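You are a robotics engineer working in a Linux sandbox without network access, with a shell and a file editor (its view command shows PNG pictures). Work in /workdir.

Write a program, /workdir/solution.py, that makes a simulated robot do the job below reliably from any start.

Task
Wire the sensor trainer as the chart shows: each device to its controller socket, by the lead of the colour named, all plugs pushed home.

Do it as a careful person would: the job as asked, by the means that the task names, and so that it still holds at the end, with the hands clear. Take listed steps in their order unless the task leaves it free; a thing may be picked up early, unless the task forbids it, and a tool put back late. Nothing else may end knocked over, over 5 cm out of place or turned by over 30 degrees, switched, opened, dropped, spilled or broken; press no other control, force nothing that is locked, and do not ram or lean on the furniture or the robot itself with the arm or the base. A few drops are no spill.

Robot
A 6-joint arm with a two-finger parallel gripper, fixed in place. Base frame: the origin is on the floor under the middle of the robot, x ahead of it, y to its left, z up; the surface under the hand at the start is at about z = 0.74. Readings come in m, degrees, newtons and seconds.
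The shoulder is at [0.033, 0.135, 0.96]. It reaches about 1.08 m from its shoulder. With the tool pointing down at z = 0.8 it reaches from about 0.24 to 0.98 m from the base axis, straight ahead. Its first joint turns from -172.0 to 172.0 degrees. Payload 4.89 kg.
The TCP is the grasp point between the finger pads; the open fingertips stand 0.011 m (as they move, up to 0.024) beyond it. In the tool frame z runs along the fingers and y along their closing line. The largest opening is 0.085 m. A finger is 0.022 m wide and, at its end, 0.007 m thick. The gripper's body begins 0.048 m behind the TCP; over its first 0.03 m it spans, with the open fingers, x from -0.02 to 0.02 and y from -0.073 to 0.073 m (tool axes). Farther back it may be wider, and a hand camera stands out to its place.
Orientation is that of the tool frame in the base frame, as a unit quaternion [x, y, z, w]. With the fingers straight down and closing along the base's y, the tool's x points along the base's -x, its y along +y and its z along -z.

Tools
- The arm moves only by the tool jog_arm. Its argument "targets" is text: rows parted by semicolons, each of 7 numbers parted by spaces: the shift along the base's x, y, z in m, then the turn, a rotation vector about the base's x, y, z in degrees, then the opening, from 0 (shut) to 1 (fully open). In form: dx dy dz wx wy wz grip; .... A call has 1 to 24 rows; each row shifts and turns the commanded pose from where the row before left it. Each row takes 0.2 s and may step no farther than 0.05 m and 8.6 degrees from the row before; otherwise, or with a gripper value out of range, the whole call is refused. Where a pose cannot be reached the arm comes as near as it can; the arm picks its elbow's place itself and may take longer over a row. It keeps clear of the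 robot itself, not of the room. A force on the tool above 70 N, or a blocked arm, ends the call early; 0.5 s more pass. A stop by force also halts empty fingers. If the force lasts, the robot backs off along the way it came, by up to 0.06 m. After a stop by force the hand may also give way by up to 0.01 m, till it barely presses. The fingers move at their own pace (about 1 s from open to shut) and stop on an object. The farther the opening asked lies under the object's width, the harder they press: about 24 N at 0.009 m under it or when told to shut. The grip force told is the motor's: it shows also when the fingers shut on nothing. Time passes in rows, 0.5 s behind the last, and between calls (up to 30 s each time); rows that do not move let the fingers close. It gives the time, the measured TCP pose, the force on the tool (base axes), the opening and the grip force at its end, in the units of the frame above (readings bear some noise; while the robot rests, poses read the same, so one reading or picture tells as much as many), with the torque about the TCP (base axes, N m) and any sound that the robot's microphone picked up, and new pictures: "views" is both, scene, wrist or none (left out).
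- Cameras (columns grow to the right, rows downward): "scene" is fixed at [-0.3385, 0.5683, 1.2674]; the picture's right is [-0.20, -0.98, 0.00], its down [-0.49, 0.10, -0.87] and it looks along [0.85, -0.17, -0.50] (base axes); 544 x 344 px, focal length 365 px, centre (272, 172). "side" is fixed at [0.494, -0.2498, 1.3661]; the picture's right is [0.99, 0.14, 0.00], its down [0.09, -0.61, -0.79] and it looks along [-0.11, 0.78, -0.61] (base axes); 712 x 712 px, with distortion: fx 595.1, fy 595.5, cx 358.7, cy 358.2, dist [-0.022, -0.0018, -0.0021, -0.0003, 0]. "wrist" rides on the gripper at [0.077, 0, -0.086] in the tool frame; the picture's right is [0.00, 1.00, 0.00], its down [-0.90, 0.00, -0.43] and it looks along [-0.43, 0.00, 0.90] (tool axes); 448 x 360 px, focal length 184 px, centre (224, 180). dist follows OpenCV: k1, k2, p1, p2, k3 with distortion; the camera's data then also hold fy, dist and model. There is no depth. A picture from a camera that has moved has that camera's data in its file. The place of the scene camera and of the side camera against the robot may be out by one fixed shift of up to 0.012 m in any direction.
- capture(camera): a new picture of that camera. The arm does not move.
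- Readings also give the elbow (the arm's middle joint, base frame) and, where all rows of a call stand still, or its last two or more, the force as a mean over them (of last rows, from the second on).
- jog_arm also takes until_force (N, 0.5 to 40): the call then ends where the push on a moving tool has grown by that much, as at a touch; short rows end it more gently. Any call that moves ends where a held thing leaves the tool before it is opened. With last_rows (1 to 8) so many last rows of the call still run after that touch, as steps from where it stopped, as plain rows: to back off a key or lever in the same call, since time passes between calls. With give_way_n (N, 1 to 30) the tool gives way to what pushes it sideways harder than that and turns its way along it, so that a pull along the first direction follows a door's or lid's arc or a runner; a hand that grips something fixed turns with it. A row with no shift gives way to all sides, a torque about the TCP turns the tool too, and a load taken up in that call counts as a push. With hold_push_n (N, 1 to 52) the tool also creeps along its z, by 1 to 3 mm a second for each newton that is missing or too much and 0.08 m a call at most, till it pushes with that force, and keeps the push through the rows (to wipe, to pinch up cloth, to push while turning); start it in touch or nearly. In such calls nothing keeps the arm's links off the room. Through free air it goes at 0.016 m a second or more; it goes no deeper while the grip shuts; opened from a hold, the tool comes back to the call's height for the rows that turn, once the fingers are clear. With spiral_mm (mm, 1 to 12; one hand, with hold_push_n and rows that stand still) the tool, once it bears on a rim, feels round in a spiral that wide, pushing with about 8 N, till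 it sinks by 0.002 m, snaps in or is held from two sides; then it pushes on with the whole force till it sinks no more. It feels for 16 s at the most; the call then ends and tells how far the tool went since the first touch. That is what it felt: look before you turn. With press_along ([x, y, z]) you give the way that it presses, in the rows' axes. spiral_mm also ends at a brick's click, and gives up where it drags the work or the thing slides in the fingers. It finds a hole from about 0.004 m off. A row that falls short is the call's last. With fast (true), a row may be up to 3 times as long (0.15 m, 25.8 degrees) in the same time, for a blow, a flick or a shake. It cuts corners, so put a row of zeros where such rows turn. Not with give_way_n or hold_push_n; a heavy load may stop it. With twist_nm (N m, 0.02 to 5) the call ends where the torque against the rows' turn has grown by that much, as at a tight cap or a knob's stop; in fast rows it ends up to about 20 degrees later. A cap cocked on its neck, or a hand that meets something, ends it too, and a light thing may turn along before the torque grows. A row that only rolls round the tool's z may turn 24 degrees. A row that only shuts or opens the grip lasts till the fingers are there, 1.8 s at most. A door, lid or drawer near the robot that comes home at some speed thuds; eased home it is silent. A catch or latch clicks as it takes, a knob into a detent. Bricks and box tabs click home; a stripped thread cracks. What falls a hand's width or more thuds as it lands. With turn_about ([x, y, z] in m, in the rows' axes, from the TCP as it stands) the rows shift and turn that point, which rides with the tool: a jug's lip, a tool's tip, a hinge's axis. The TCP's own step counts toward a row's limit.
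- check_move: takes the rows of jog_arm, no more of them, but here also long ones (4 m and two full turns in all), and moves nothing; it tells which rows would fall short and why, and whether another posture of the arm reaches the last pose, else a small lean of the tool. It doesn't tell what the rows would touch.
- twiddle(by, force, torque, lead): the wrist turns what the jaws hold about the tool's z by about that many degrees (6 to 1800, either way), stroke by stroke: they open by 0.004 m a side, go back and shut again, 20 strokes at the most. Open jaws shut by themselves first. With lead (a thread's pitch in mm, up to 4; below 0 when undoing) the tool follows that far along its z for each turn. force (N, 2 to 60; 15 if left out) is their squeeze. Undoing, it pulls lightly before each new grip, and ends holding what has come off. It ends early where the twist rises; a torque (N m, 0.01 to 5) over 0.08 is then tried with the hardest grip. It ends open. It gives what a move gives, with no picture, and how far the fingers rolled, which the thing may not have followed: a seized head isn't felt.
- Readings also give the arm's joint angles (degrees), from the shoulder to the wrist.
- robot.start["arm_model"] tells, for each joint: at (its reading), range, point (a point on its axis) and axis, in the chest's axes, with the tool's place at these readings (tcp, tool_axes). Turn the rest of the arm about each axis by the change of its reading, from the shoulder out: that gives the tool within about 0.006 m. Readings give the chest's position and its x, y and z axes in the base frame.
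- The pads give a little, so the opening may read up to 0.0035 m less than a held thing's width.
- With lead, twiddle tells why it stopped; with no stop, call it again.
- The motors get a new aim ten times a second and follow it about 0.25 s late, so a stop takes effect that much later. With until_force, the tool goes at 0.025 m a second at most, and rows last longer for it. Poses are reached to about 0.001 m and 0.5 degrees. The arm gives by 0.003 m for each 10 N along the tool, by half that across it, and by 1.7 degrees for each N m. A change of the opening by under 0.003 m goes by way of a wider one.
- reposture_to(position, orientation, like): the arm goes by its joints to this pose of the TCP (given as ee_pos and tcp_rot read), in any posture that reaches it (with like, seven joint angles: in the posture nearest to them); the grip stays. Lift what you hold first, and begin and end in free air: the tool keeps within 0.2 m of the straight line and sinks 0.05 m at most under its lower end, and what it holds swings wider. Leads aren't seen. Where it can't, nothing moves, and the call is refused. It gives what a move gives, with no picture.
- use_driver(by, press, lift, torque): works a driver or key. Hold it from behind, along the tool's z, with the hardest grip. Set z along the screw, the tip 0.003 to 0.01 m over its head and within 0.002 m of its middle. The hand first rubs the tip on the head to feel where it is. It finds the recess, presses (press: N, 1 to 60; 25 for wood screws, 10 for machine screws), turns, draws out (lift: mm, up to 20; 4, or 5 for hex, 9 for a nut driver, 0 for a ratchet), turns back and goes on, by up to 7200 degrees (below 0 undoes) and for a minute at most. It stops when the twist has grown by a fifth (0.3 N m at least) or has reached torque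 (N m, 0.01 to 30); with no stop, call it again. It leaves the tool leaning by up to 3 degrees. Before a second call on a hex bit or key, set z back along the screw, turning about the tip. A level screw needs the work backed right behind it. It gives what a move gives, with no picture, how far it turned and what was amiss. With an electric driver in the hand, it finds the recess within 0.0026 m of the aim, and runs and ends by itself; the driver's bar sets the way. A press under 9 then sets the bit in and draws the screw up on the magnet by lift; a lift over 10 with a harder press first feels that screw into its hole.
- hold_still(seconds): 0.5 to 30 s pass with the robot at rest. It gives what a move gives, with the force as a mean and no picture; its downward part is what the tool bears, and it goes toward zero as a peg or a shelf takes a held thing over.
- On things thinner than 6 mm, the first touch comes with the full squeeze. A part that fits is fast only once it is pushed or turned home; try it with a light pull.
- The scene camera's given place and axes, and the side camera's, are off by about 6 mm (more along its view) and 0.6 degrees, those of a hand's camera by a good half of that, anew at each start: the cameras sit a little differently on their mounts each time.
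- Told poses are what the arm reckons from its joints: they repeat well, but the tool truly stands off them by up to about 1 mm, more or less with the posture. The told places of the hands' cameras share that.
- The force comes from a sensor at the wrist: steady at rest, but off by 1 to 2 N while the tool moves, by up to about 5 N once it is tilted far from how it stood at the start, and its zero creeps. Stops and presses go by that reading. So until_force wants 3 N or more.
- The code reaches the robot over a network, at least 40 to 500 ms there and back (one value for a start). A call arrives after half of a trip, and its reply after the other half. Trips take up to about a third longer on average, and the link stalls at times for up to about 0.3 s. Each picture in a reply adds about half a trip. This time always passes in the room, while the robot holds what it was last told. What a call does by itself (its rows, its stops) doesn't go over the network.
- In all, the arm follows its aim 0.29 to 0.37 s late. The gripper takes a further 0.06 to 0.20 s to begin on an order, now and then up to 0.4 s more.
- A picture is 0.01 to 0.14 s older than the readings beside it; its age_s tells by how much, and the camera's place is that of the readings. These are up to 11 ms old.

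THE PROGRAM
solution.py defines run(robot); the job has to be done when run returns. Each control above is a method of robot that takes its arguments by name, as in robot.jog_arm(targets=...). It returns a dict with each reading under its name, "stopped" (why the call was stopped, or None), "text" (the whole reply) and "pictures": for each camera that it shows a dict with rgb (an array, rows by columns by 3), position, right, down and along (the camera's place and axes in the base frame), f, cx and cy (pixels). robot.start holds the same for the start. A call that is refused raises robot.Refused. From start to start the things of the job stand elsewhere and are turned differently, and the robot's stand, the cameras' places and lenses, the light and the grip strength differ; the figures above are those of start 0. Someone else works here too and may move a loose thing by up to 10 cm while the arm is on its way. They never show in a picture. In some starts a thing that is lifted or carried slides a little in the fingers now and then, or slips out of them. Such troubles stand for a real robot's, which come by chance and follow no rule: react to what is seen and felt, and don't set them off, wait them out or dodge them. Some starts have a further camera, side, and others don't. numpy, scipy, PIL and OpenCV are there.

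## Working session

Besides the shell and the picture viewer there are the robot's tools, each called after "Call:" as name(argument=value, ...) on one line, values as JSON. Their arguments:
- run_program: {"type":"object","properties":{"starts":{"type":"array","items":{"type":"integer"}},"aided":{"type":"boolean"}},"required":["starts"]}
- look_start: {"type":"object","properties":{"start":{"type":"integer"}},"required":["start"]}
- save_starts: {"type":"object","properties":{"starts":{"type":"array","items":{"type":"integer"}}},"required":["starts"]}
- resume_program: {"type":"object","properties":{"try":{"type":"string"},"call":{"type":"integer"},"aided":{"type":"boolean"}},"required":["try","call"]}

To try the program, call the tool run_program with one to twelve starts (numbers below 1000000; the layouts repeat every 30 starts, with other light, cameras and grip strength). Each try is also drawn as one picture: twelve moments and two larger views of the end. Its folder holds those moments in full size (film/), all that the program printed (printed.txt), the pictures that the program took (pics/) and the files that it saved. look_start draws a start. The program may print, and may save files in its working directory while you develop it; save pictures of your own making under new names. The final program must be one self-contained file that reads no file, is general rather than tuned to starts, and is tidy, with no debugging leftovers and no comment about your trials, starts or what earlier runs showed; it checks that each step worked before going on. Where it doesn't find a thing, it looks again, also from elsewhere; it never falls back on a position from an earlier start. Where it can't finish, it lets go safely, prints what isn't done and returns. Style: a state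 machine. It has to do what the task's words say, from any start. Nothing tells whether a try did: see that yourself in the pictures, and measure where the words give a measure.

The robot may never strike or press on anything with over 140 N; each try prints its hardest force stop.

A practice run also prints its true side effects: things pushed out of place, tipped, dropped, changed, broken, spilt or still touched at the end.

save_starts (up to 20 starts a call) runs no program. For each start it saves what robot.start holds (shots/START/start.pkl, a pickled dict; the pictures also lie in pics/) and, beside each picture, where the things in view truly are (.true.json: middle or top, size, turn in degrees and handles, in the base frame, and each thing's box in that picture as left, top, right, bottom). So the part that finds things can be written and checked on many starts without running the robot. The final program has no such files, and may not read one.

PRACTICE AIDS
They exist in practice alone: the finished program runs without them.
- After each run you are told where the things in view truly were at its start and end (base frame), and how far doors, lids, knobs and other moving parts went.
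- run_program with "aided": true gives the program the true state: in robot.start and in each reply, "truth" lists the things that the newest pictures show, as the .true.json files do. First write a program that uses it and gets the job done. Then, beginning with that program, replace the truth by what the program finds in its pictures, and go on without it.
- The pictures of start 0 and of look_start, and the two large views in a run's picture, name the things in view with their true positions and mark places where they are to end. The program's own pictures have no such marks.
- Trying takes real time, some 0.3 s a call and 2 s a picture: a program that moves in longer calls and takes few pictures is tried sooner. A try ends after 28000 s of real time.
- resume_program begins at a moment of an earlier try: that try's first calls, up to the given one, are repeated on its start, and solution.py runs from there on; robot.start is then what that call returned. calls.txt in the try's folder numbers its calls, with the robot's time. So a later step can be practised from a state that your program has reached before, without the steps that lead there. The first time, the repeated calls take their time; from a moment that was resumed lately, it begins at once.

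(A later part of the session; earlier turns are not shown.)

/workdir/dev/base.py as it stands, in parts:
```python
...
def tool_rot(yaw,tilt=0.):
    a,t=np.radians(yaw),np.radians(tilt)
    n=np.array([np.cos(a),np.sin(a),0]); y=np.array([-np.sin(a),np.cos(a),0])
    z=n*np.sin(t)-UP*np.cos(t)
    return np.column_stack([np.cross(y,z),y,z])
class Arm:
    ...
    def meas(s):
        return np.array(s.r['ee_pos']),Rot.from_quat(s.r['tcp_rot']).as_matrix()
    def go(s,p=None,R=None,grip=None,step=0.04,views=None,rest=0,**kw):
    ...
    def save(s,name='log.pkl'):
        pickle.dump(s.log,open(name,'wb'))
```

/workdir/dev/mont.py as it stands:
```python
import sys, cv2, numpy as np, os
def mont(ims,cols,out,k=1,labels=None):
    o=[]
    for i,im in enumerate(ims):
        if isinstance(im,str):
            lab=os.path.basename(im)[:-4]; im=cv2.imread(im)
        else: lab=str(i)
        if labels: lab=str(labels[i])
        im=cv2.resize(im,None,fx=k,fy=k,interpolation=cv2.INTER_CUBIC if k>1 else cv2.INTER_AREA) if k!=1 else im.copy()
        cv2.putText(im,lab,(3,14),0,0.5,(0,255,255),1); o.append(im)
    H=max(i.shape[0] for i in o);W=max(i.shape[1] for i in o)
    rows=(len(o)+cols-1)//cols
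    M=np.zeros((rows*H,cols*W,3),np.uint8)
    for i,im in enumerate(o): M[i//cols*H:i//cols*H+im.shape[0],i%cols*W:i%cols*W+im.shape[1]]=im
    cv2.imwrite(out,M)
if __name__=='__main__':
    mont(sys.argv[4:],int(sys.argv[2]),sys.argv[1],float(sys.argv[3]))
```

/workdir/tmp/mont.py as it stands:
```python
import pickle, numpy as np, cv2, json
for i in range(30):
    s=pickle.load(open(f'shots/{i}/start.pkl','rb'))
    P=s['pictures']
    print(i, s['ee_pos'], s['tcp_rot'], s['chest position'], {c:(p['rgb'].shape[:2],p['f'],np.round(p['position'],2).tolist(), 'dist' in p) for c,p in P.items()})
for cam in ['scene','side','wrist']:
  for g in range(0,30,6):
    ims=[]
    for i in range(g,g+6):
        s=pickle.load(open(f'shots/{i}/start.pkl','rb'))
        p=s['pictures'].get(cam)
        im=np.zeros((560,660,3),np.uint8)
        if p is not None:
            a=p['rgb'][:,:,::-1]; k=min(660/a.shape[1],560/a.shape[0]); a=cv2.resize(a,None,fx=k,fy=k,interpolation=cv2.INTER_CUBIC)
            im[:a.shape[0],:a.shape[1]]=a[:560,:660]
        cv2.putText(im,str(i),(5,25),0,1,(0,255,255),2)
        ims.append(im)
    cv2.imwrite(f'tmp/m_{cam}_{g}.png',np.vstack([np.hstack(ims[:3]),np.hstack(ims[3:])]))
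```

View /workdir/tmp/a.png

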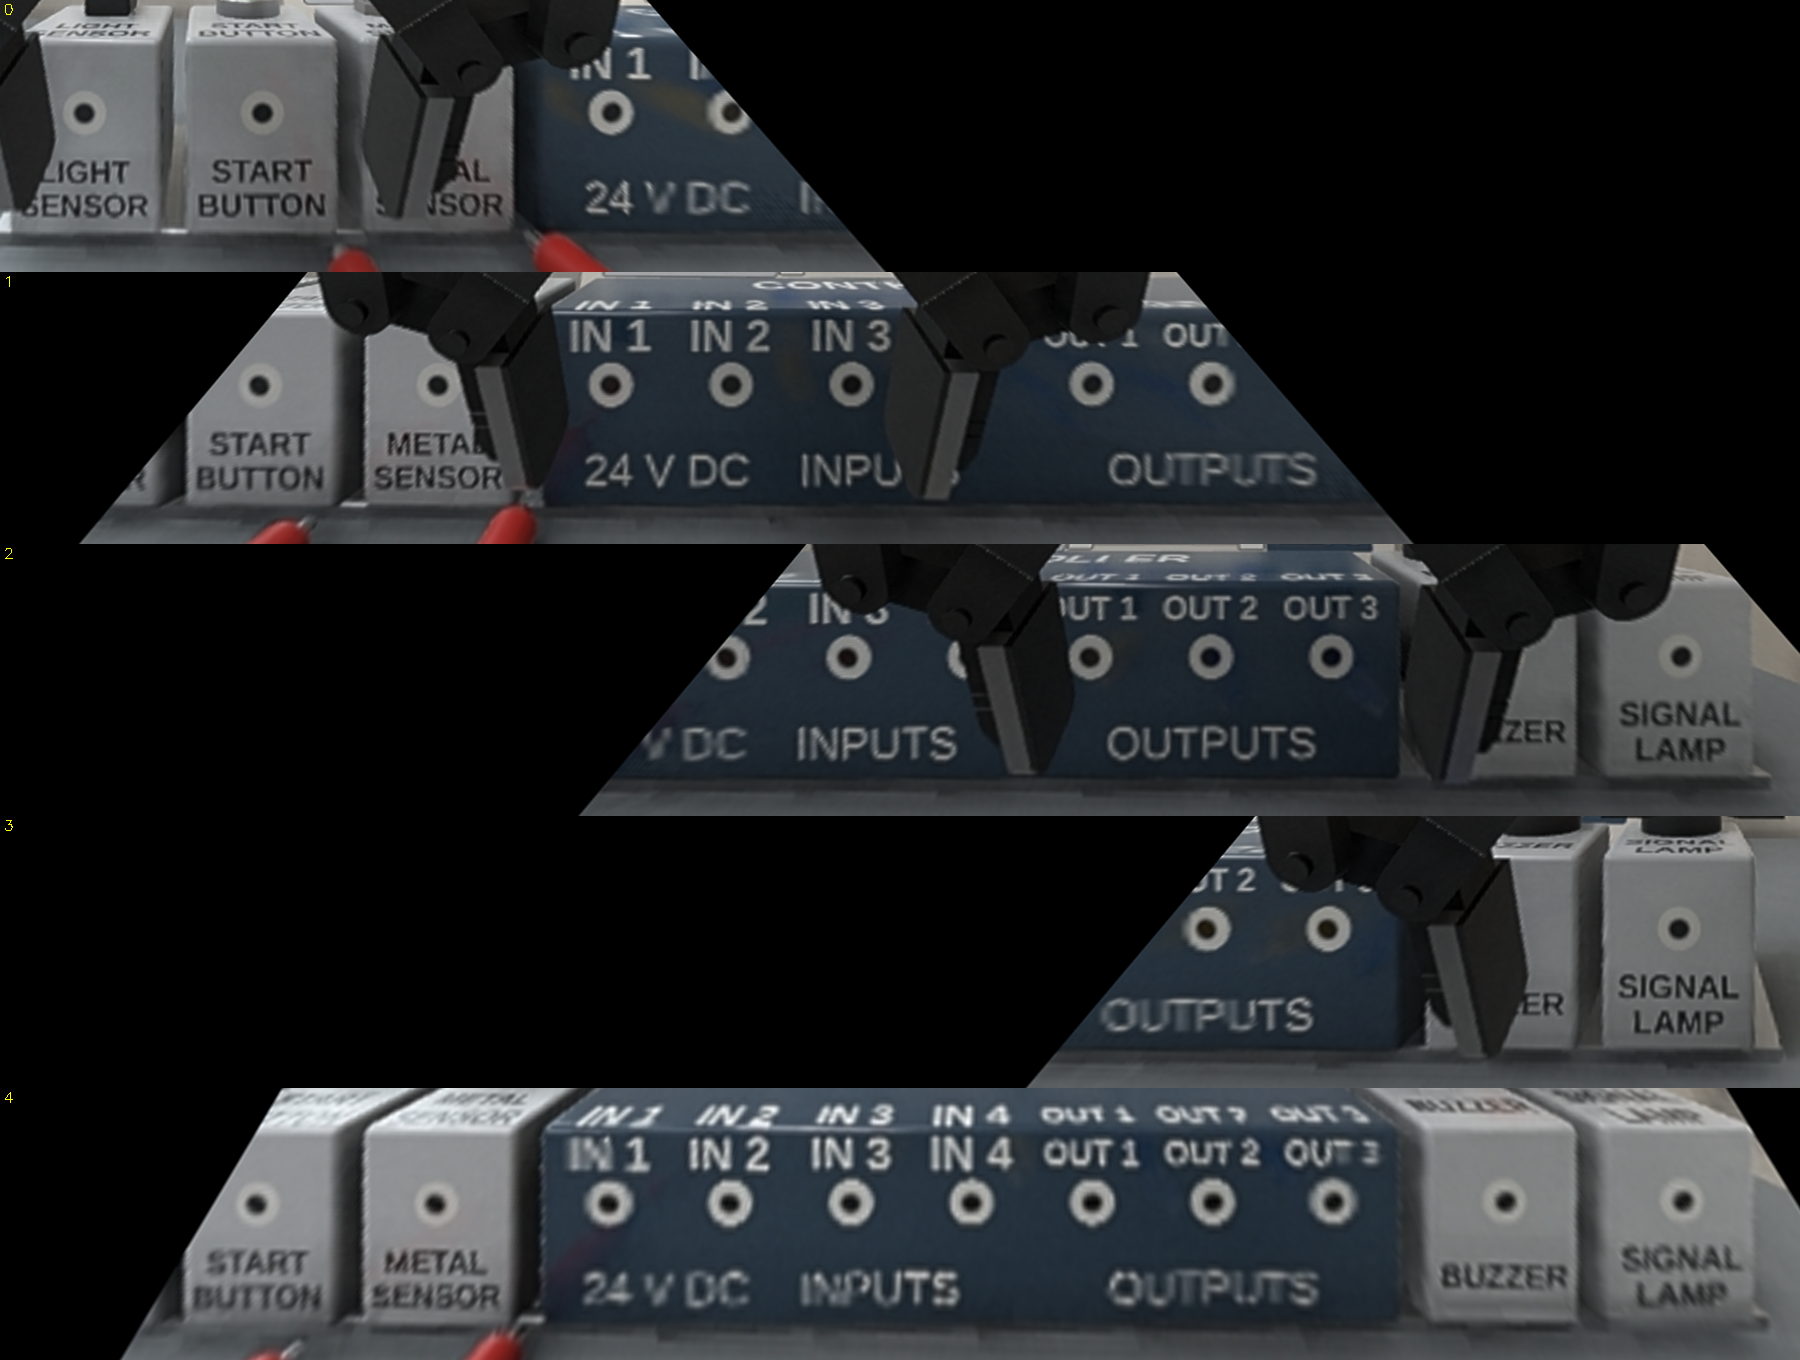

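```bash
cd /workdir; cat > dev/geo3.py <<'E'
import pickle, numpy as np, cv2, sys
sys.path.insert(0,'dev')
from mont import mont
from scipy.spatial.transform import Rotation as Rot
from scipy.optimize import least_squares
L=pickle.load(open('runs/004_start0/log.pkl','rb'))
V=[r['pictures']['wrist'] for r in L if 'wrist' in r.get('pictures',{})]
UP=np.array([0,0,1.])
def proj(p,X,c=np.zeros(6)):
    M=np.array([p['right'],p['down'],p['along']])
    d=(np.asarray(X)-p['position'])@M.T
    d=Rot.from_rotvec(c[3:6]).inv().apply((d-c[:3]).reshape(-1,3)).reshape(d.shape)
    f=p['f']*(1+(c[6] if len(c)>6 else 0))
    return np.stack([p['cx']+f*d[...,0]/d[...,2],p['cy']+f*d[...,1]/d[...,2]],-1)-0.5
O=np.array([0.5446,0.5190,0.7893]); t=np.array([0.7076,-0.7066,0])
S=np.array([-311,-249,-187,-126,-84,-42,0,42,84,126,187,249])/1000
res=0.0002
g=np.arange(-70,71)*res; k=np.arange(-34,35)*res
rr=np.hypot(*np.meshgrid(k,k))
T=cv2.GaussianBlur((rr>0.0032).astype(np.float32),(0,0),4); M=(rr<0.0065).astype(np.float32)
obs=[]
for i,p in enumerate(V):
    gray=p['rgb'].astype(np.float32).mean(2)
    for j,s in enumerate(S):
        G=O+(s+g[None,:,None])*t-g[:,None,None]*UP
        uv=proj(p,G).astype(np.float32)
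        if uv.min()<0 or uv[...,0].max()>447 or uv[...,1].max()>359: continue
        P=cv2.remap(gray,uv[...,0],uv[...,1],cv2.INTER_CUBIC)
        c=cv2.matchTemplate(P,T,cv2.TM_CCOEFF_NORMED,mask=M)
        _,m,_,(x,y)=cv2.minMaxLoc(np.nan_to_num(c))
        if m>0.9 and 0<x<72 and 0<y<72 and P[y:y+69,x:x+69].max()>80:
            dx=(c[y,x+1]-c[y,x-1])/(2*(2*c[y,x]-c[y,x+1]-c[y,x-1]));dy=(c[y+1,x]-c[y-1,x])/(2*(2*c[y,x]-c[y+1,x]-c[y-1,x]))
            X=O+(s+(x+dx-36)*res)*t-(y+dy-36)*res*UP
            obs.append((i,j,proj(p,X),m))
print(len(obs),[(i,j,round(m,2)) for i,j,_,m in obs])
def f(x,free):
    o=x[:3];tt=np.array([np.cos(x[3]),np.sin(x[3]),0]);c=x[4:11].copy();ds=x[11:]
    r=[proj(V[i],o+(S[j]+ds[j])*tt,c)-uv for i,j,uv,m in obs]
    return np.concatenate([np.ravel(r),c[:3]/0.003*0.2,c[3:6]/0.006*0.2,[c[6]*1000],ds*free,[ds[6]*1e4]])
for free in (1,1e5):
    x0=np.r_[O,np.arctan2(t[1],t[0]),np.zeros(19)]
    r=least_squares(f,x0,args=(free,),loss='soft_l1',f_scale=0.3,x_scale=1e-3)
    print(np.round(r.x[:3],4),np.degrees(r.x[3]),'cam mm',np.round(r.x[4:7]*1000,2),'deg',np.round(np.degrees(r.x[7:10]),2),r.x[10],np.round((S+r.x[11:])*1000,2))
    e=r.fun[:2*len(obs)].reshape(-1,2);print(np.median(abs(e),0),e.std(0))
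    for i in range(len(V)):
        m=[k for k,o in enumerate(obs) if o[0]==i]
        if m: print(i,len(m),np.round(e[m].mean(0),2),np.round(e[m].std(0),2))
E
python3 dev/geo3.py
```

```text
72 [(0, 0, 0.97), (0, 1, 0.96), (0, 4, 0.98), (0, 5, 0.98), (0, 6, 0.98), (0, 7, 0.98), (0, 8, 0.98), (0, 11, 0.97), (1, 1, 0.99), (1, 2, 0.99), (1, 4, 0.98), (1, 5, 0.99), (1, 6, 0.99), (1, 7, 0.99), (1, 8, 0.98), (1, 11, 0.99), (2, 1, 0.99), (2, 2, 0.99), (2, 3, 0.99), (2, 5, 0.99), (2, 6, 0.99), (2, 7, 0.99), (2, 9, 0.98), (2, 10, 0.99), (2, 11, 0.99), (3, 0, 0.98), (3, 1, 0.98), (3, 3, 0.98), (4, 0, 0.98), (4, 2, 0.98), (4, 3, 0.94), (4, 5, 0.98), (5, 2, 0.98), (5, 3, 0.98), (5, 4, 0.98), (5, 5, 0.98), (5, 7, 0.98), (6, 3, 0.98), (6, 5, 0.98), (6, 6, 0.98), (6, 7, 0.98), (6, 9, 0.98), (7, 5, 0.98), (7, 7, 0.98), (7, 8, 0.98), (7, 9, 0.98), (7, 11, 0.98), (8, 7, 0.98), (8, 10, 0.98), (9, 9, 0.98), (9, 11, 0.98), (10, 3, 0.98), (10, 4, 0.98), (10, 8, 0.98), (10, 9, 0.98), (11, 3, 0.98), (11, 4, 0.98), (11, 6, 0.97), (11, 9, 0.98), (12, 3, 0.98), (12, 6, 0.98), (12, 9, 0.98), (13, 2, 0.99), (13, 3, 0.98), (13, 4, 0.99), (13, 5, 0.99), (13, 6, 0.99), (13, 7, 0.99), (13, 8, 0.99), (13, 9, 0.98), (13, 10, 0.99), (13, 11, 0.99)]
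[0.5449 0.5168 0.79  ] -44.99623646167628 cam mm [-1.76 -0.91  0.05] deg [-0.17 -0.06  0.12] 1.1270547062165086e-05 [-310.04 -248.12 -185.97 -126.    -83.94  -42.07   -0.     41.93   84.06
  125.9   185.89  247.89]
[0.08762529 0.06333861] [0.14402727 0.09921809]
0 8 [-0.02 -0.  ] [0.04 0.04]
1 8 [0.15 0.04] [0.08 0.08]
2 9 [-0.13 -0.07] [0.07 0.02]
3 3 [-0.11  0.07] [0.08 0.04]
4 4 [-0.14  0.17] [0.22 0.04]
5 5 [ 0.09 -0.08] [0.05 0.04]
6 5 [ 0.01 -0.1 ] [0.06 0.03]
7 5 [-0.02 -0.01] [0.09 0.03]
8 2 [-0.15  0.  ] [0.15 0.04]
9 2 [-0.14 -0.2 ] [0.1  0.05]
10 4 [ 0.13 -0.16] [0.06 0.04]
11 4 [-0.17  0.13] [0.06 0.04]
12 3 [0.22 0.15] [0.05 0.02]
13 10 [0.08 0.04] [0.06 0.01]
[0.5435 0.5177 0.7891] -44.97888892733561 cam mm [-0.12 -1.92  0.16] deg [-0.19 -0.07  0.11] -0.00020980663460230814 [-311. -249. -187. -126.  -84.  -42.   -0.   42.   84.  126.  187.  249.]
[0.17281381 0.06905833] [0.4868188  0.09628034]
0 8 [0.01 0.02] [0.15 0.04]
1 8 [0.19 0.03] [0.26 0.07]
2 9 [-0.15 -0.05] [0.35 0.03]
3 3 [0.72 0.01] [0.44 0.04]
4 4 [0.49 0.14] [0.68 0.03]
5 5 [ 0.34 -0.1 ] [0.41 0.05]
6 5 [-0.06 -0.11] [0.1  0.04]
7 5 [-0.32 -0.  ] [0.31 0.03]
8 2 [-1.01  0.03] [0.3  0.04]
9 2 [-1.01 -0.16] [0.34 0.05]
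10 4 [ 0.14 -0.16] [0.24 0.03]
11 4 [-0.23  0.12] [0.11 0.03]
12 3 [0.18 0.15] [0.14 0.01]
13 10 [0.02 0.07] [0.46 0.01]
```

```bash
cd /workdir; cat dev/base.py > solution.py; cat >> solution.py <<'E'
def run(robot):
    A=Arm(robot)
    O=np.array([0.5449,0.5168,0.79]); yaw=45.
    n=np.array([np.cos(np.radians(yaw)),np.sin(np.radians(yaw)),0]); t=np.array([n[1],-n[0],0])
    def truth(name): return [x for x in A.r['truth'] if x['name']==name]
    T=15
    pl=truth('yellow plug')[0]; c=np.array(pl['centre']); h=pl['yaw']+90
    R=tool_rot(h,T); d=np.array([np.cos(np.radians(h)),np.sin(np.radians(h)),0])
    side=np.array([d[1],-d[0],0])
    A.go(c+side*0.034+UP*0.08,R,grip=0.18,rest=3)
    A.go(c+side*0.034+UP*0.03,R,rest=1)
    r=A.go(c+side*0.034+UP*0.005,R,step=0.002,until_force=4); print(r['text'])
    r=robot.hold_still(seconds=1); print(r['text']); A.r=r
    A.go(c+side*0.034+UP*0.06,R,grip=0.35)
    g=c-d*0.005+UP*0.0195
    A.go(g+UP*0.03,R,grip=0.35,views='wrist',rest=1)
    A.go(g,R,views='wrist',rest=1,step=0.01)
    A.go(g,R,grip=0,views='wrist',rest=3)
    r=A.go(g+UP*0.06,R,views='wrist',step=0.02); print(truth('yellow plug'))
    R=tool_rot(yaw,T)
    S=O+t*(-0.084)
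    A.go(S-n*0.055+UP*0.019,R,views='wrist',step=0.02,rest=1); print(truth('yellow plug'))
    r=A.go(S-n*0.036+UP*0.019,R,views='wrist',step=0.01,rest=1); print(truth('yellow plug'))
    for k in range(12):
        r=A.go(S-n*(0.034-0.002*k)+UP*0.019,R,rest=2,until_force=25)
        print('   fwd',np.round(np.dot(np.array(r['ee_pos'])-S,n),4),'F n,t,z',np.round([np.dot(r['ft_force'],n),np.dot(r['ft_force'],t),r['ft_force'][2]],1),r['torque'],[x for x in r['text'].split('\n') if 'sound' in x or 'hear' in x])
        if r['stopped'] or np.dot(r['ft_force'],n)<-20: break
    print(r['text'])
    r=A.go(views='both',rest=2); print(truth('yellow plug'))
    r=A.go(grip=0.35,views='wrist',rest=3); print(truth('yellow plug'))
    p,_=A.meas()
    r=A.go(p+UP*0.05-n*0.01,views='both'); print(truth('yellow plug'))
    r=A.go(p+UP*0.1-n*0.1,grip=1,views='both'); print(truth('yellow plug'))
    A.save()
E
```

```text
(no output)
```

Call:
run_program(starts=[0], aided=true)

```text
start 0: the program ran to its end; ended at 42 s after 25 calls; force stops 0; side effects: none; picture: runs/005_start0/film.png
truly, at the start (base frame, m): yellow lead middle [0.391, 0.345, 0.743]; yellow plug middle [0.431, 0.462, 0.747], turned -35.0 degrees; yellow plug middle [0.487, 0.422, 0.747], turned -35.0 degrees; green lead middle [0.101, 0.566, 0.743]; green plug middle [0.206, 0.629, 0.747], turned -75.0 degrees; green plug middle [0.224, 0.564, 0.747], turned -75.0 degrees; blue lead middle [0.486, 0.284, 0.743]; blue plug middle [0.545, 0.393, 0.747], turned -44.0 degrees; blue plug middle [0.593, 0.345, 0.747], turned -45.0 degrees; red lead middle [0.316, 0.538, 0.743]; red plug middle [0.366, 0.651, 0.747], turned -40.0 degrees; red plug middle [0.418, 0.607, 0.747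], turned -40.0 degrees; white lead middle [0.526, 0.144, 0.743]; white plug middle [0.535, 0.266, 0.747], turned -20.0 degrees; white plug middle [0.598, 0.243, 0.747], turned -20.0 degrees
truly, at the end (base frame, m): yellow lead middle [0.38, 0.455, 0.756]; yellow plug middle [0.474, 0.565, 0.79], turned -45.0 degrees; yellow plug middle [0.496, 0.42, 0.747], turned -73.0 degrees; green lead middle [0.101, 0.566, 0.743]; green plug middle [0.206, 0.629, 0.747], turned -75.0 degrees; green plug middle [0.224, 0.564, 0.747], turned -75.0 degrees; blue lead middle [0.486, 0.284, 0.743]; blue plug middle [0.545, 0.393, 0.747], turned -44.0 degrees; blue plug middle [0.593, 0.345, 0.747], turned -45.0 degrees; red lead middle [0.316, 0.538, 0.743]; red plug middle [0.366, 0.651, 0.747], turned -40.0 degrees; red plug middle [0.418, 0.607, 0.747], turned -40.0 degrees; white lead middle [0.526, 0.144, 0.743]; white plug middle [0.535, 0.266, 0.747], turned -20.0 degrees; white plug middle [0.598, 0.243, 0.747], turned -20.0 degrees; wiring chart middle [0.739, 0.696, 0.873], turned -46.0 degrees
 t=32.5 [0.4728 0.5635 0.809 ] err mm [-1.3 -1.3 -0.1] deg [-0.3   0.07  0.15] F [-9.7, -13.3, 0.3] w 0.0148 24.0 None real 2.6
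   fwd -0.0198 F n,t,z [-16.3   2.5   0.3] [-0.23, 0.09, -0.08] []
go t=33.9 [0.4742 0.5649 0.809 ] err mm [-1.7 -2.  -0.2] deg [-0.26  0.33  0.07] F [-15.4, -17.5, 0.9] w 0.0148 23.9 None real 2.3
   fwd -0.0186 F n,t,z [-23.3   1.5   0.9] [-0.36, 0.26, -0.07] []
t: 33.9
ee_pos: [0.4725, 0.5629, 0.8088]
tcp_rot: [-0.38, 0.916, 0.049, 0.117]
ft_force: [-15.4, -17.5, 0.9]
mean force: [-15.33, -17.7, 0.98]
torque: [-0.36, 0.26, -0.07]
width: 0.0148
grasp_force: 23.9
joint angles: [42.5, 36.9, 0.0, 99.1, 150.5, 89.4, -2.5]
elbow: [0.2431, 0.1769, 1.3001]
joints allow a turn about the tool's z of: [170.0, -170.0]
chest position: [-0.0003, -0.0003, 0.96]
chest axes: [[1.0, 0.0, 0.0004], [0.0, 1.0, 0.0004], [-0.0004, -0.0004, 1.0]]
go t=35.3 [0.4725 0.5629 0.8088] err mm [0. 0. 0.] deg [0. 0. 0.] F [-15.5, -17.9, 1.1] w 0.0148 24.1 None real 3.2
[{'name': 'yellow plug', 'centre': [0.474, 0.565, 0.79], 'size': [0.015, 0.015, 0.05], 'yaw': -45.0, 'tilt': 90, 'foot_top_z': [0.782, 0.798]}, {'name': 'yellow plug', 'centre': [0.496, 0.42, 0.747], 'size': [0.015, 0.015, 0.05], 'yaw': -73.0, 'tilt': 90, 'foot_top_z': [0.737, 0.757]}]
go t=38.4 [0.4725 0.5629 0.8088] err mm [0. 0. 0.] deg [-0.11 -0.04 -0.01] F [-0.1, 0.0, 0.3] w 0.0296 0.0 None real 4.3
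[{'name': 'yellow plug', 'centre': [0.474, 0.565, 0.79], 'size': [0.015, 0.015, 0.05], 'yaw': -45.0, 'tilt': 90, 'foot_top_z': [0.782, 0.798]}, {'name': 'yellow plug', 'centre': [0.496, 0.42, 0.747], 'size': [0.015, 0.015, 0.05], 'yaw': -73.0, 'tilt': 90, 'foot_top_z': [0.737, 0.757]}]
go t=39.7 [0.4654 0.5558 0.8588] err mm [4.7 5.3 0.8] deg [ 0.94 -0.74 -0.04] F [-0.3, 0.4, 0.0] w 0.0296 0.2 None real 2.2
[{'name': 'yellow plug', 'centre': [0.474, 0.565, 0.79], 'size': [0.015, 0.015, 0.05], 'yaw': -45.0, 'tilt': 90, 'foot_top_z': [0.782, 0.798]}, {'name': 'yellow plug', 'centre': [0.496, 0.42, 0.747], 'size': [0.015, 0.015, 0.05], 'yaw': -73.0, 'tilt': 90, 'foot_top_z': [0.737, 0.757]}]
go t=42.0 [0.4018 0.4922 0.9088] err mm [ 0.6  0.3 -0.3] deg [ 0.19 -0.17  0.  ] F [-0.1, 0.4, 0.3] w 0.0852 0.0 None real 2.9
[{'name': 'yellow plug', 'centre': [0.474, 0.565, 0.79], 'size': [0.015, 0.015, 0.05], 'yaw': -45.0, 'tilt': 90, 'foot_top_z': [0.782, 0.798]}, {'name': 'yellow plug', 'centre': [0.496, 0.42, 0.747], 'size': [0.015, 0.015, 0.05], 'yaw': -73.0, 'tilt': 90, 'foot_top_z': [0.737, 0.757]}]
```

```bash
cd /workdir; grep -v "^\(ee_pos\|tcp_rot\|chest\|joint\|elbow\|width\|grasp_f\|t:\)" runs/005_start0/printed.txt | cut -c1-330 | head -48; P=runs/005_start0/pics; ls $P/*_wrist.png;  python3 dev/mont.py tmp/a.png 3 1.4 $(ls $P/*_wrist.png | tail -n 10 | head -9)
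```

```text
go t=3.2 [0.4589 0.4425 0.827 ] err mm [-0.9  0.2  0. ] deg [-0.18 -0.    0.13] F [-0.2, -0.2, 0.1] w 0.0152 0.0 None real 2.8
go t=4.6 [0.4589 0.4425 0.777 ] err mm [ 0.4 -0.3  0. ] deg [-0.18 -0.    0.13] F [0.1, 0.5, -0.2] w 0.0152 0.0 None real 1.3
go t=6.9 [0.4589 0.4425 0.752 ] err mm [ 0.4 -0.2 14.1] deg [-0.18 -0.    0.13] F [0.2, 0.2, 0.4] w 0.0152 0.0 stopped in row 8: the force on the tool changed by as much as was asked; the commanded pose now lies on the row's line, as far along as the tool got real 2.1
ft_force: [0.2, 0.2, 0.4]
torque: [-0.03, 0.03, 0.01]
stopped in row 8: the force on the tool changed by as much as was asked; the commanded pose now lies on the row's line, as far along as the tool got
ft_force: [-0.1, 0.3, 0.4]
mean force: [-0.01, 0.27, 0.18]
torque: [-0.05, -0.01, -0.01]
go t=9.8 [0.4589 0.4425 0.807 ] err mm [ 0.3 -0.3 -0.1] deg [ 0.37 -0.19 -0.36] F [-0.3, 0.3, 0.0] w 0.0304 0.0 None real 1.2
go t=11.0 [0.4281 0.4579 0.7965] err mm [-0.4 -0.  -0.2] deg [-0.01  0.23 -0.09] F [0.1, 0.2, 0.1] w 0.03 0.2 None real 1.9
go t=12.7 [0.4281 0.4579 0.7665] err mm [-0.4 -0.3 -0.2] deg [-0.01  0.23 -0.09] F [-0.2, 0.6, 0.2] w 0.03 0.1 None real 2.0
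go t=14.4 [0.4281 0.4579 0.7665] err mm [0.9 0.6 0.1] deg [ 0.   -0.29 -0.09] F [-0.1, 0.3, 0.0] w 0.0152 23.3 None real 2.8
go t=15.9 [0.4281 0.4579 0.8265] err mm [-0.6 -0.2  0.4] deg [0.1  0.13 0.43] F [0.3, 0.5, -0.5] w 0.0148 23.6 None real 3.5
[{'name': 'yellow plug', 'centre': [0.43, 0.461, 0.808], 'size': [0.015, 0.015, 0.05], 'yaw': -35.0, 'tilt': 90, 'foot_top_z': [0.8, 0.816]}, {'name': 'yellow plug', 'centre': [0.489, 0.421, 0.747], 'size': [0.015, 0.015, 0.05], 'yaw': -35.0, 'tilt': 90, 'foot_top_z': [0.737, 0.757]}]
go t=18.0 [0.4466 0.5373 0.809 ] err mm [-0.1  0.2 -0.3] deg [-0.22 -0.02 -0.07] F [-0.3, 0.0, -0.1] w 0.0148 24.0 None real 4.8
[{'name': 'yellow plug', 'centre': [0.449, 0.54, 0.79], 'size': [0.015, 0.015, 0.05], 'yaw': -45.0, 'tilt': 90, 'foot_top_z': [0.782, 0.798]}, {'name': 'yellow plug', 'centre': [0.491, 0.421, 0.747], 'size': [0.015, 0.015, 0.05], 'yaw': -57.0, 'tilt': 90, 'foot_top_z': [0.737, 0.757]}]
go t=19.5 [0.46   0.5507 0.809 ] err mm [ 0.5 -0.1  0.4] deg [ 0.18 -0.1  -0.04] F [-0.1, 0.0, -0.2] w 0.0148 23.9 None real 3.4
[{'name': 'yellow plug', 'centre': [0.463, 0.554, 0.791], 'size': [0.015, 0.015, 0.05], 'yaw': -45.0, 'tilt': 90, 'foot_top_z': [0.783, 0.798]}, {'name': 'yellow plug', 'centre': [0.494, 0.42, 0.747], 'size': [0.015, 0.015, 0.05], 'yaw': -67.0, 'tilt': 90, 'foot_top_z': [0.737, 0.757]}]
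go t=21.1 [0.4615 0.5522 0.809 ] err mm [-0.2 -0.1 -0.5] deg [ 0.18 -0.1  -0.04] F [0.0, 0.7, -0.2] w 0.0148 23.6 None real 2.6
   fwd -0.0342 F n,t,z [ 0.5 -0.5 -0.2] [-0.1, -0.02, -0.05] []
go t=22.5 [0.4629 0.5536 0.809 ] err mm [-0.2  0.4  0. ] deg [-0.22 -0.02 -0.07] F [-0.3, 0.2, 0.1] w 0.0148 23.9 None real 2.4
   fwd -0.0318 F n,t,z [-0.1 -0.4  0.1] [-0.05, -0.06, -0.05] []
go t=23.9 [0.4643 0.555  0.809 ] err mm [ 0.3 -0.5  0.2] deg [-0.22 -0.02 -0.07] F [-0.2, -0.2, 0.3] w 0.0148 23.7 None real 2.3
   fwd -0.0301 F n,t,z [-0.3  0.   0.3] [0.01, -0.03, -0.01] []
go t=25.4 [0.4657 0.5564 0.809 ] err mm [-0.6 -0.4 -0.1] deg [ 0.26  0.32 -0.14] F [0.1, -1.8, -0.3] w 0.0148 24.2 None real 2.7
   fwd -0.0287 F n,t,z [-1.2  1.3 -0.3] [-0.07, -0.07, -0.07] []
go t=26.8 [0.4671 0.5578 0.809 ] err mm [-0.4 -0.5  0. ] deg [-0.16 -0.01  0.3 ] F [-2.6, -5.2, 0.8] w 0.0148 24.3 None real 2.2
   fwd -0.0267 F n,t,z [-5.5  1.8  0.8] [-0.08, -0.03, -0.09] []
go t=28.2 [0.4685 0.5592 0.809 ] err mm [-1.1 -1.1 -0.1] deg [-0.09  0.14  0.32] F [-4.3, -6.1, 1.5] w 0.0148 23.4 None real 2.2
   fwd -0.0256 F n,t,z [-7.4  1.3  1.5] [-0.11, 0.05, -0.04] []
go t=29.6 [0.4699 0.5606 0.809 ] err mm [0.3 0.2 0. ] deg [-0.05  0.19 -0.18] F [-6.2, -7.0, 1.4] w 0.0148 24.1 None real 2.7
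   fwd -0.0217 F n,t,z [-9.3  0.6  1.4] [-0.11, 0.04, -0.04] []
go t=31.1 [0.4714 0.5621 0.809 ] err mm [-0.7 -0.5 -0.2] deg [-0.1   0.05 -0.31] F [-5.8, -7.4, 1.4] w 0.0148 23.6 None real 2.9
   fwd -0.0208 F n,t,z [-9.3  1.1  1.4] [-0.13, 0.02, -0.06] ['heard: snap']
go t=32.5 [0.4728 0.5635 0.809 ] err mm [-1.3 -1.3 -0.1] deg [-0.3   0.07  0.15] F [-9.7, -13.3, 0.3] w 0.0148 24.0 None real 2.6
   fwd -0.0198 F n,t,z [-16.3   2.5   0.3] [-0.23, 0.09, -0.08] []
go t=33.9 [0.4742 0.5649 0.809 ] err mm [-1.7 -2.  -0.2] deg [-0.26  0.33  0.07] F [-15.4, -17.5, 0.9] w 0.0148 23.9 None real 2.3
   fwd -0.0186 F n,t,z [-23.3   1.5   0.9] [-0.36, 0.26, -0.07] []
ft_force: [-15.4, -17.5, 0.9]
mean force: [-15.33, -17.7, 0.98]
torque: [-0.36, 0.26, -0.07]
go t=35.3 [0.4725 0.5629 0.8088] err mm [0. 0. 0.] deg [0. 0. 0.] F [-15.5, -17.9, 1.1] w 0.0148 24.1 None real 3.2
[{'name': 'yellow plug', 'centre': [0.474, 0.565, 0.79], 'size': [0.015, 0.015, 0.05], 'yaw': -45.0, 'tilt': 90, 'foot_top_z': [0.782, 0.798]}, {'name': 'yellow plug', 'centre': [0.496, 0.42, 0.747], 'size': [0.015, 0.015, 0.05], 'yaw': -73.0, 'tilt': 90, 'foot_top_z': [0.737, 0.757]}]
go t=38.4 [0.4725 0.5629 0.8088] err mm [0. 0. 0.] deg [-0.11 -0.04 -0.01] F [-0.1, 0.0, 0.3] w 0.0296 0.0 None real 4.3
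[{'name': 'yellow plug', 'centre': [0.474, 0.565, 0.79], 'size': [0.015, 0.015, 0.05], 'yaw': -45.0, 'tilt': 90, 'foot_top_z': [0.782, 0.798]}, {'name': 'yellow plug', 'centre': [0.496, 0.42, 0.747], 'size': [0.015, 0.015, 0.05], 'yaw': -73.0, 'tilt': 90, 'foot_top_z': [0.737, 0.757]}]
go t=39.7 [0.4654 0.5558 0.8588] err mm [4.7 5.3 0.8] deg [ 0.94 -0.74 -0.04] F [-0.3, 0.4, 0.0] w 0.0296 0.2 None real 2.2
[{'name': 'yellow plug', 'centre': [0.474, 0.565, 0.79], 'size': [0.015, 0.015, 0.05], 'yaw': -45.0, 'tilt': 90, 'foot_top_z': [0.782, 0.798]}, {'name': 'yellow plug', 'centre': [0.496, 0.42, 0.747], 'size': [0.015, 0.015, 0.05], 'yaw': -73.0, 'tilt': 90, 'foot_top_z': [0.737, 0.757]}]
runs/005_start0/pics/000_wrist.png
runs/005_start0/pics/007_wrist.png
runs/005_start0/pics/008_wrist.png
runs/005_start0/pics/010_wrist.png
runs/005_start0/pics/011_wrist.png
runs/005_start0/pics/012_wrist.png
runs/005_start0/pics/014_wrist.png
runs/005_start0/pics/027_wrist.png
runs/005_start0/pics/028_wrist.png
runs/005_start0/pics/029_wrist.png
runs/005_start0/pics/030_wrist.png
```

View /workdir/tmp/a.png

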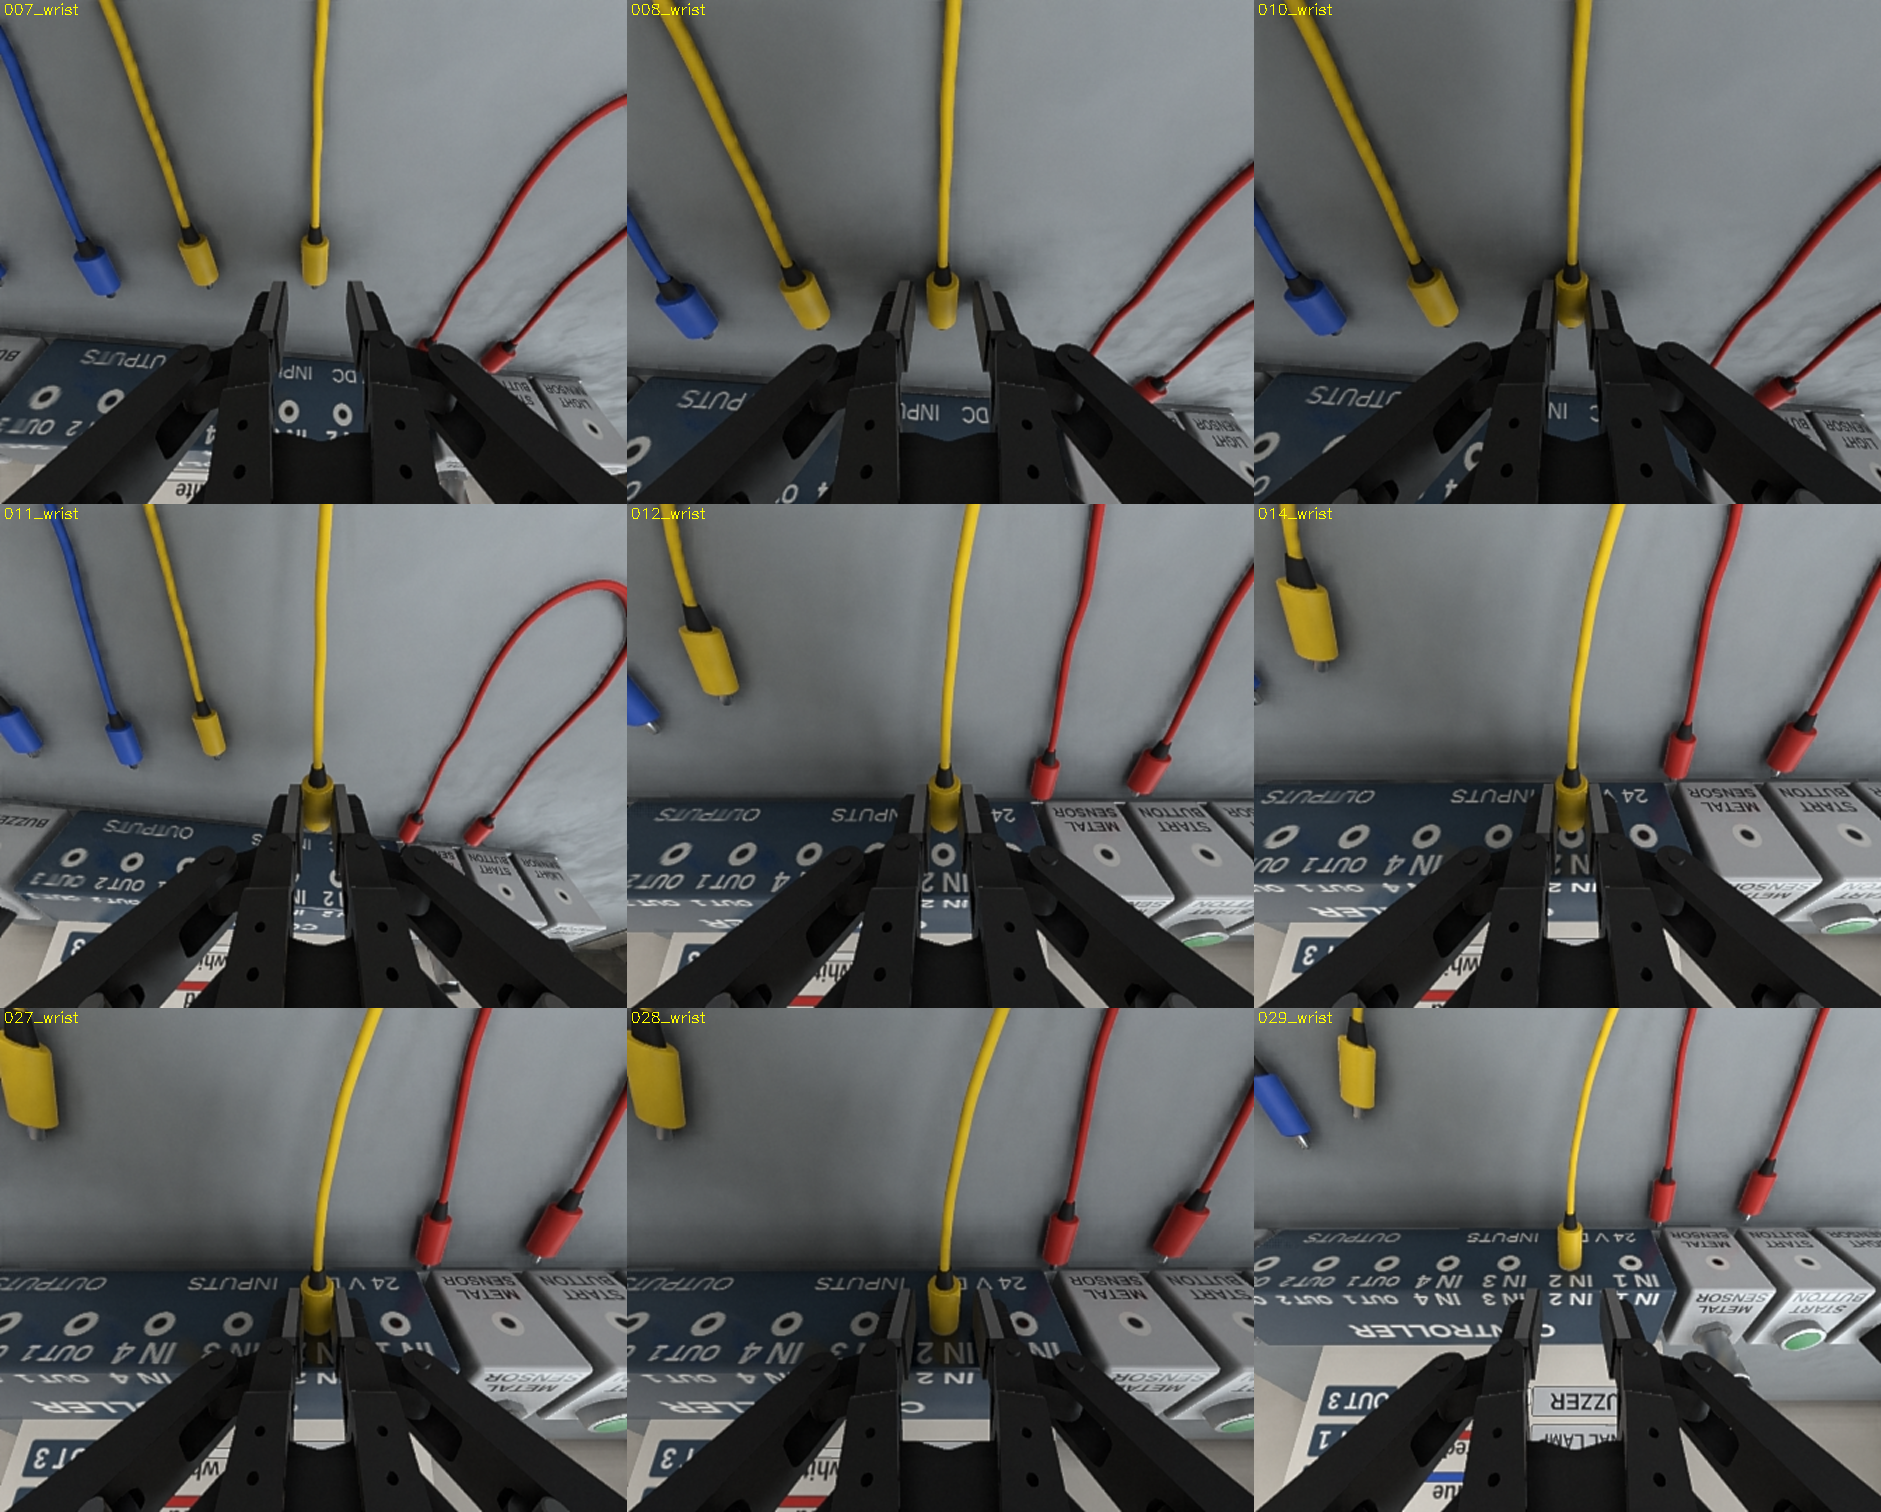

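```bash
cd /workdir; cat > dev/geo4.py <<'E'
import pickle, numpy as np, cv2, sys
sys.path.insert(0,'dev')
from mont import mont
from scipy.spatial.transform import Rotation as Rot
L=pickle.load(open('runs/004_start0/log.pkl','rb'))
V=[r['pictures']['wrist'] for r in L if 'wrist' in r.get('pictures',{})]
UP=np.array([0,0,1.])
c=np.r_[np.array([-1.76,-0.91,0.05])/1000,np.radians([-0.17,-0.06,0.12])]
def proj(p,X,c=c):
    M=np.array([p['right'],p['down'],p['along']])
    d=(np.asarray(X)-p['position'])@M.T
    d=Rot.from_rotvec(c[3:6]).inv().apply((d-c[:3]).reshape(-1,3)).reshape(d.shape)
    return np.stack([p['cx']+p['f']*d[...,0]/d[...,2],p['cy']+p['f']*d[...,1]/d[...,2]],-1)-0.5
O=np.array([0.5449,0.5168,0.74]); t=np.array([1,-1,0])/2**.5;n=np.array([1,1,0])/2**.5
def rect(p,G,c=c):
    uv=proj(p,G,c).astype(np.float32); return cv2.remap(p['rgb'][:,:,::-1],uv[...,0],uv[...,1],cv2.INTER_CUBIC)
s=np.arange(-0.36,0.30,0.0005);d=np.arange(0.12,-0.03,-0.0005)
ims=[]
G=O+s[None,:,None]*t+d[:,None,None]*n+UP*0.077
ims.append(rect(V[0],G))
s9=pickle.load(open('shots/0/start.pkl','rb'))['pictures']['side']
ims.append(rect(s9,G,np.zeros(6)))
h=np.arange(0.16,-0.01,-0.0005)
G=O+s[None,:,None]*t+0.03*n+h[:,None,None]*UP
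ims.append(rect(V[13],G))
# plug from above
for i,(x,y,yaw) in [(6,(0.431,0.462,55)),(5,(0.431,0.462,55)),(1,(0.431,0.462,55)),(7,(0.487,0.422,55))]:
    a=np.array([np.cos(np.radians(yaw)),np.sin(np.radians(yaw)),0]);b=np.array([-a[1],a[0],0])
    G=np.array([x,y,0.7475])+np.arange(-0.04,0.04,0.00025)[None,:,None]*a+np.arange(0.02,-0.02,-0.00025)[:,None,None]*b
    ims.append(rect(V[i],G))
    print(np.round((V[i]['position']-[x,y,0.7475])@np.array([a,b,UP]).T,3))
ims=ims[:3]+[np.hstack(ims[3:])]
mont(ims,1,'tmp/a.png')
L=pickle.load(open('runs/005_start0/log.pkl','rb'))
for r in L[-6:]: print(r['t'],r['ee_pos'],r['ft_force'],r['pictures']['wrist']['position'] if r['pictures'] else None,r['joint angles'])
E
python3 dev/geo4.py
```

```text
[-0.037 -0.035  0.108]
[-0.02   0.052  0.108]
[-0.102 -0.022  0.23 ]
[-0.056 -0.055  0.108]
32.5 [0.4715, 0.5622, 0.8089] [-9.7, -13.3, 0.3] None [42.5, 36.7, 0.0, 99.5, 151.0, 89.5, -2.6]
33.9 [0.4725, 0.5629, 0.8088] [-15.4, -17.5, 0.9] None [42.5, 36.9, 0.0, 99.1, 150.5, 89.4, -2.5]
35.3 [0.4725, 0.5629, 0.8088] [-15.5, -17.9, 1.1] [0.4052 0.4959 0.8736] [42.5, 36.9, 0.0, 99.2, 150.6, 89.4, -2.5]
38.4 [0.4725, 0.5629, 0.8088] [-0.1, 0.0, 0.3] [0.4052 0.4959 0.8736] [42.5, 36.8, 0.0, 99.2, 150.6, 89.4, -2.5]
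39.7 [0.4701, 0.5611, 0.8596] [-0.3, 0.4, 0.0] [0.4023 0.4931 0.9225] [42.4, 31.6, 0.0, 99.2, 146.5, 89.2, -2.5]
42.0 [0.4024, 0.4925, 0.9085] [-0.1, 0.4, 0.3] [0.3344 0.4242 0.9712] [41.8, 16.7, 0.0, 113.5, 146.1, 89.0, -3.1]
```

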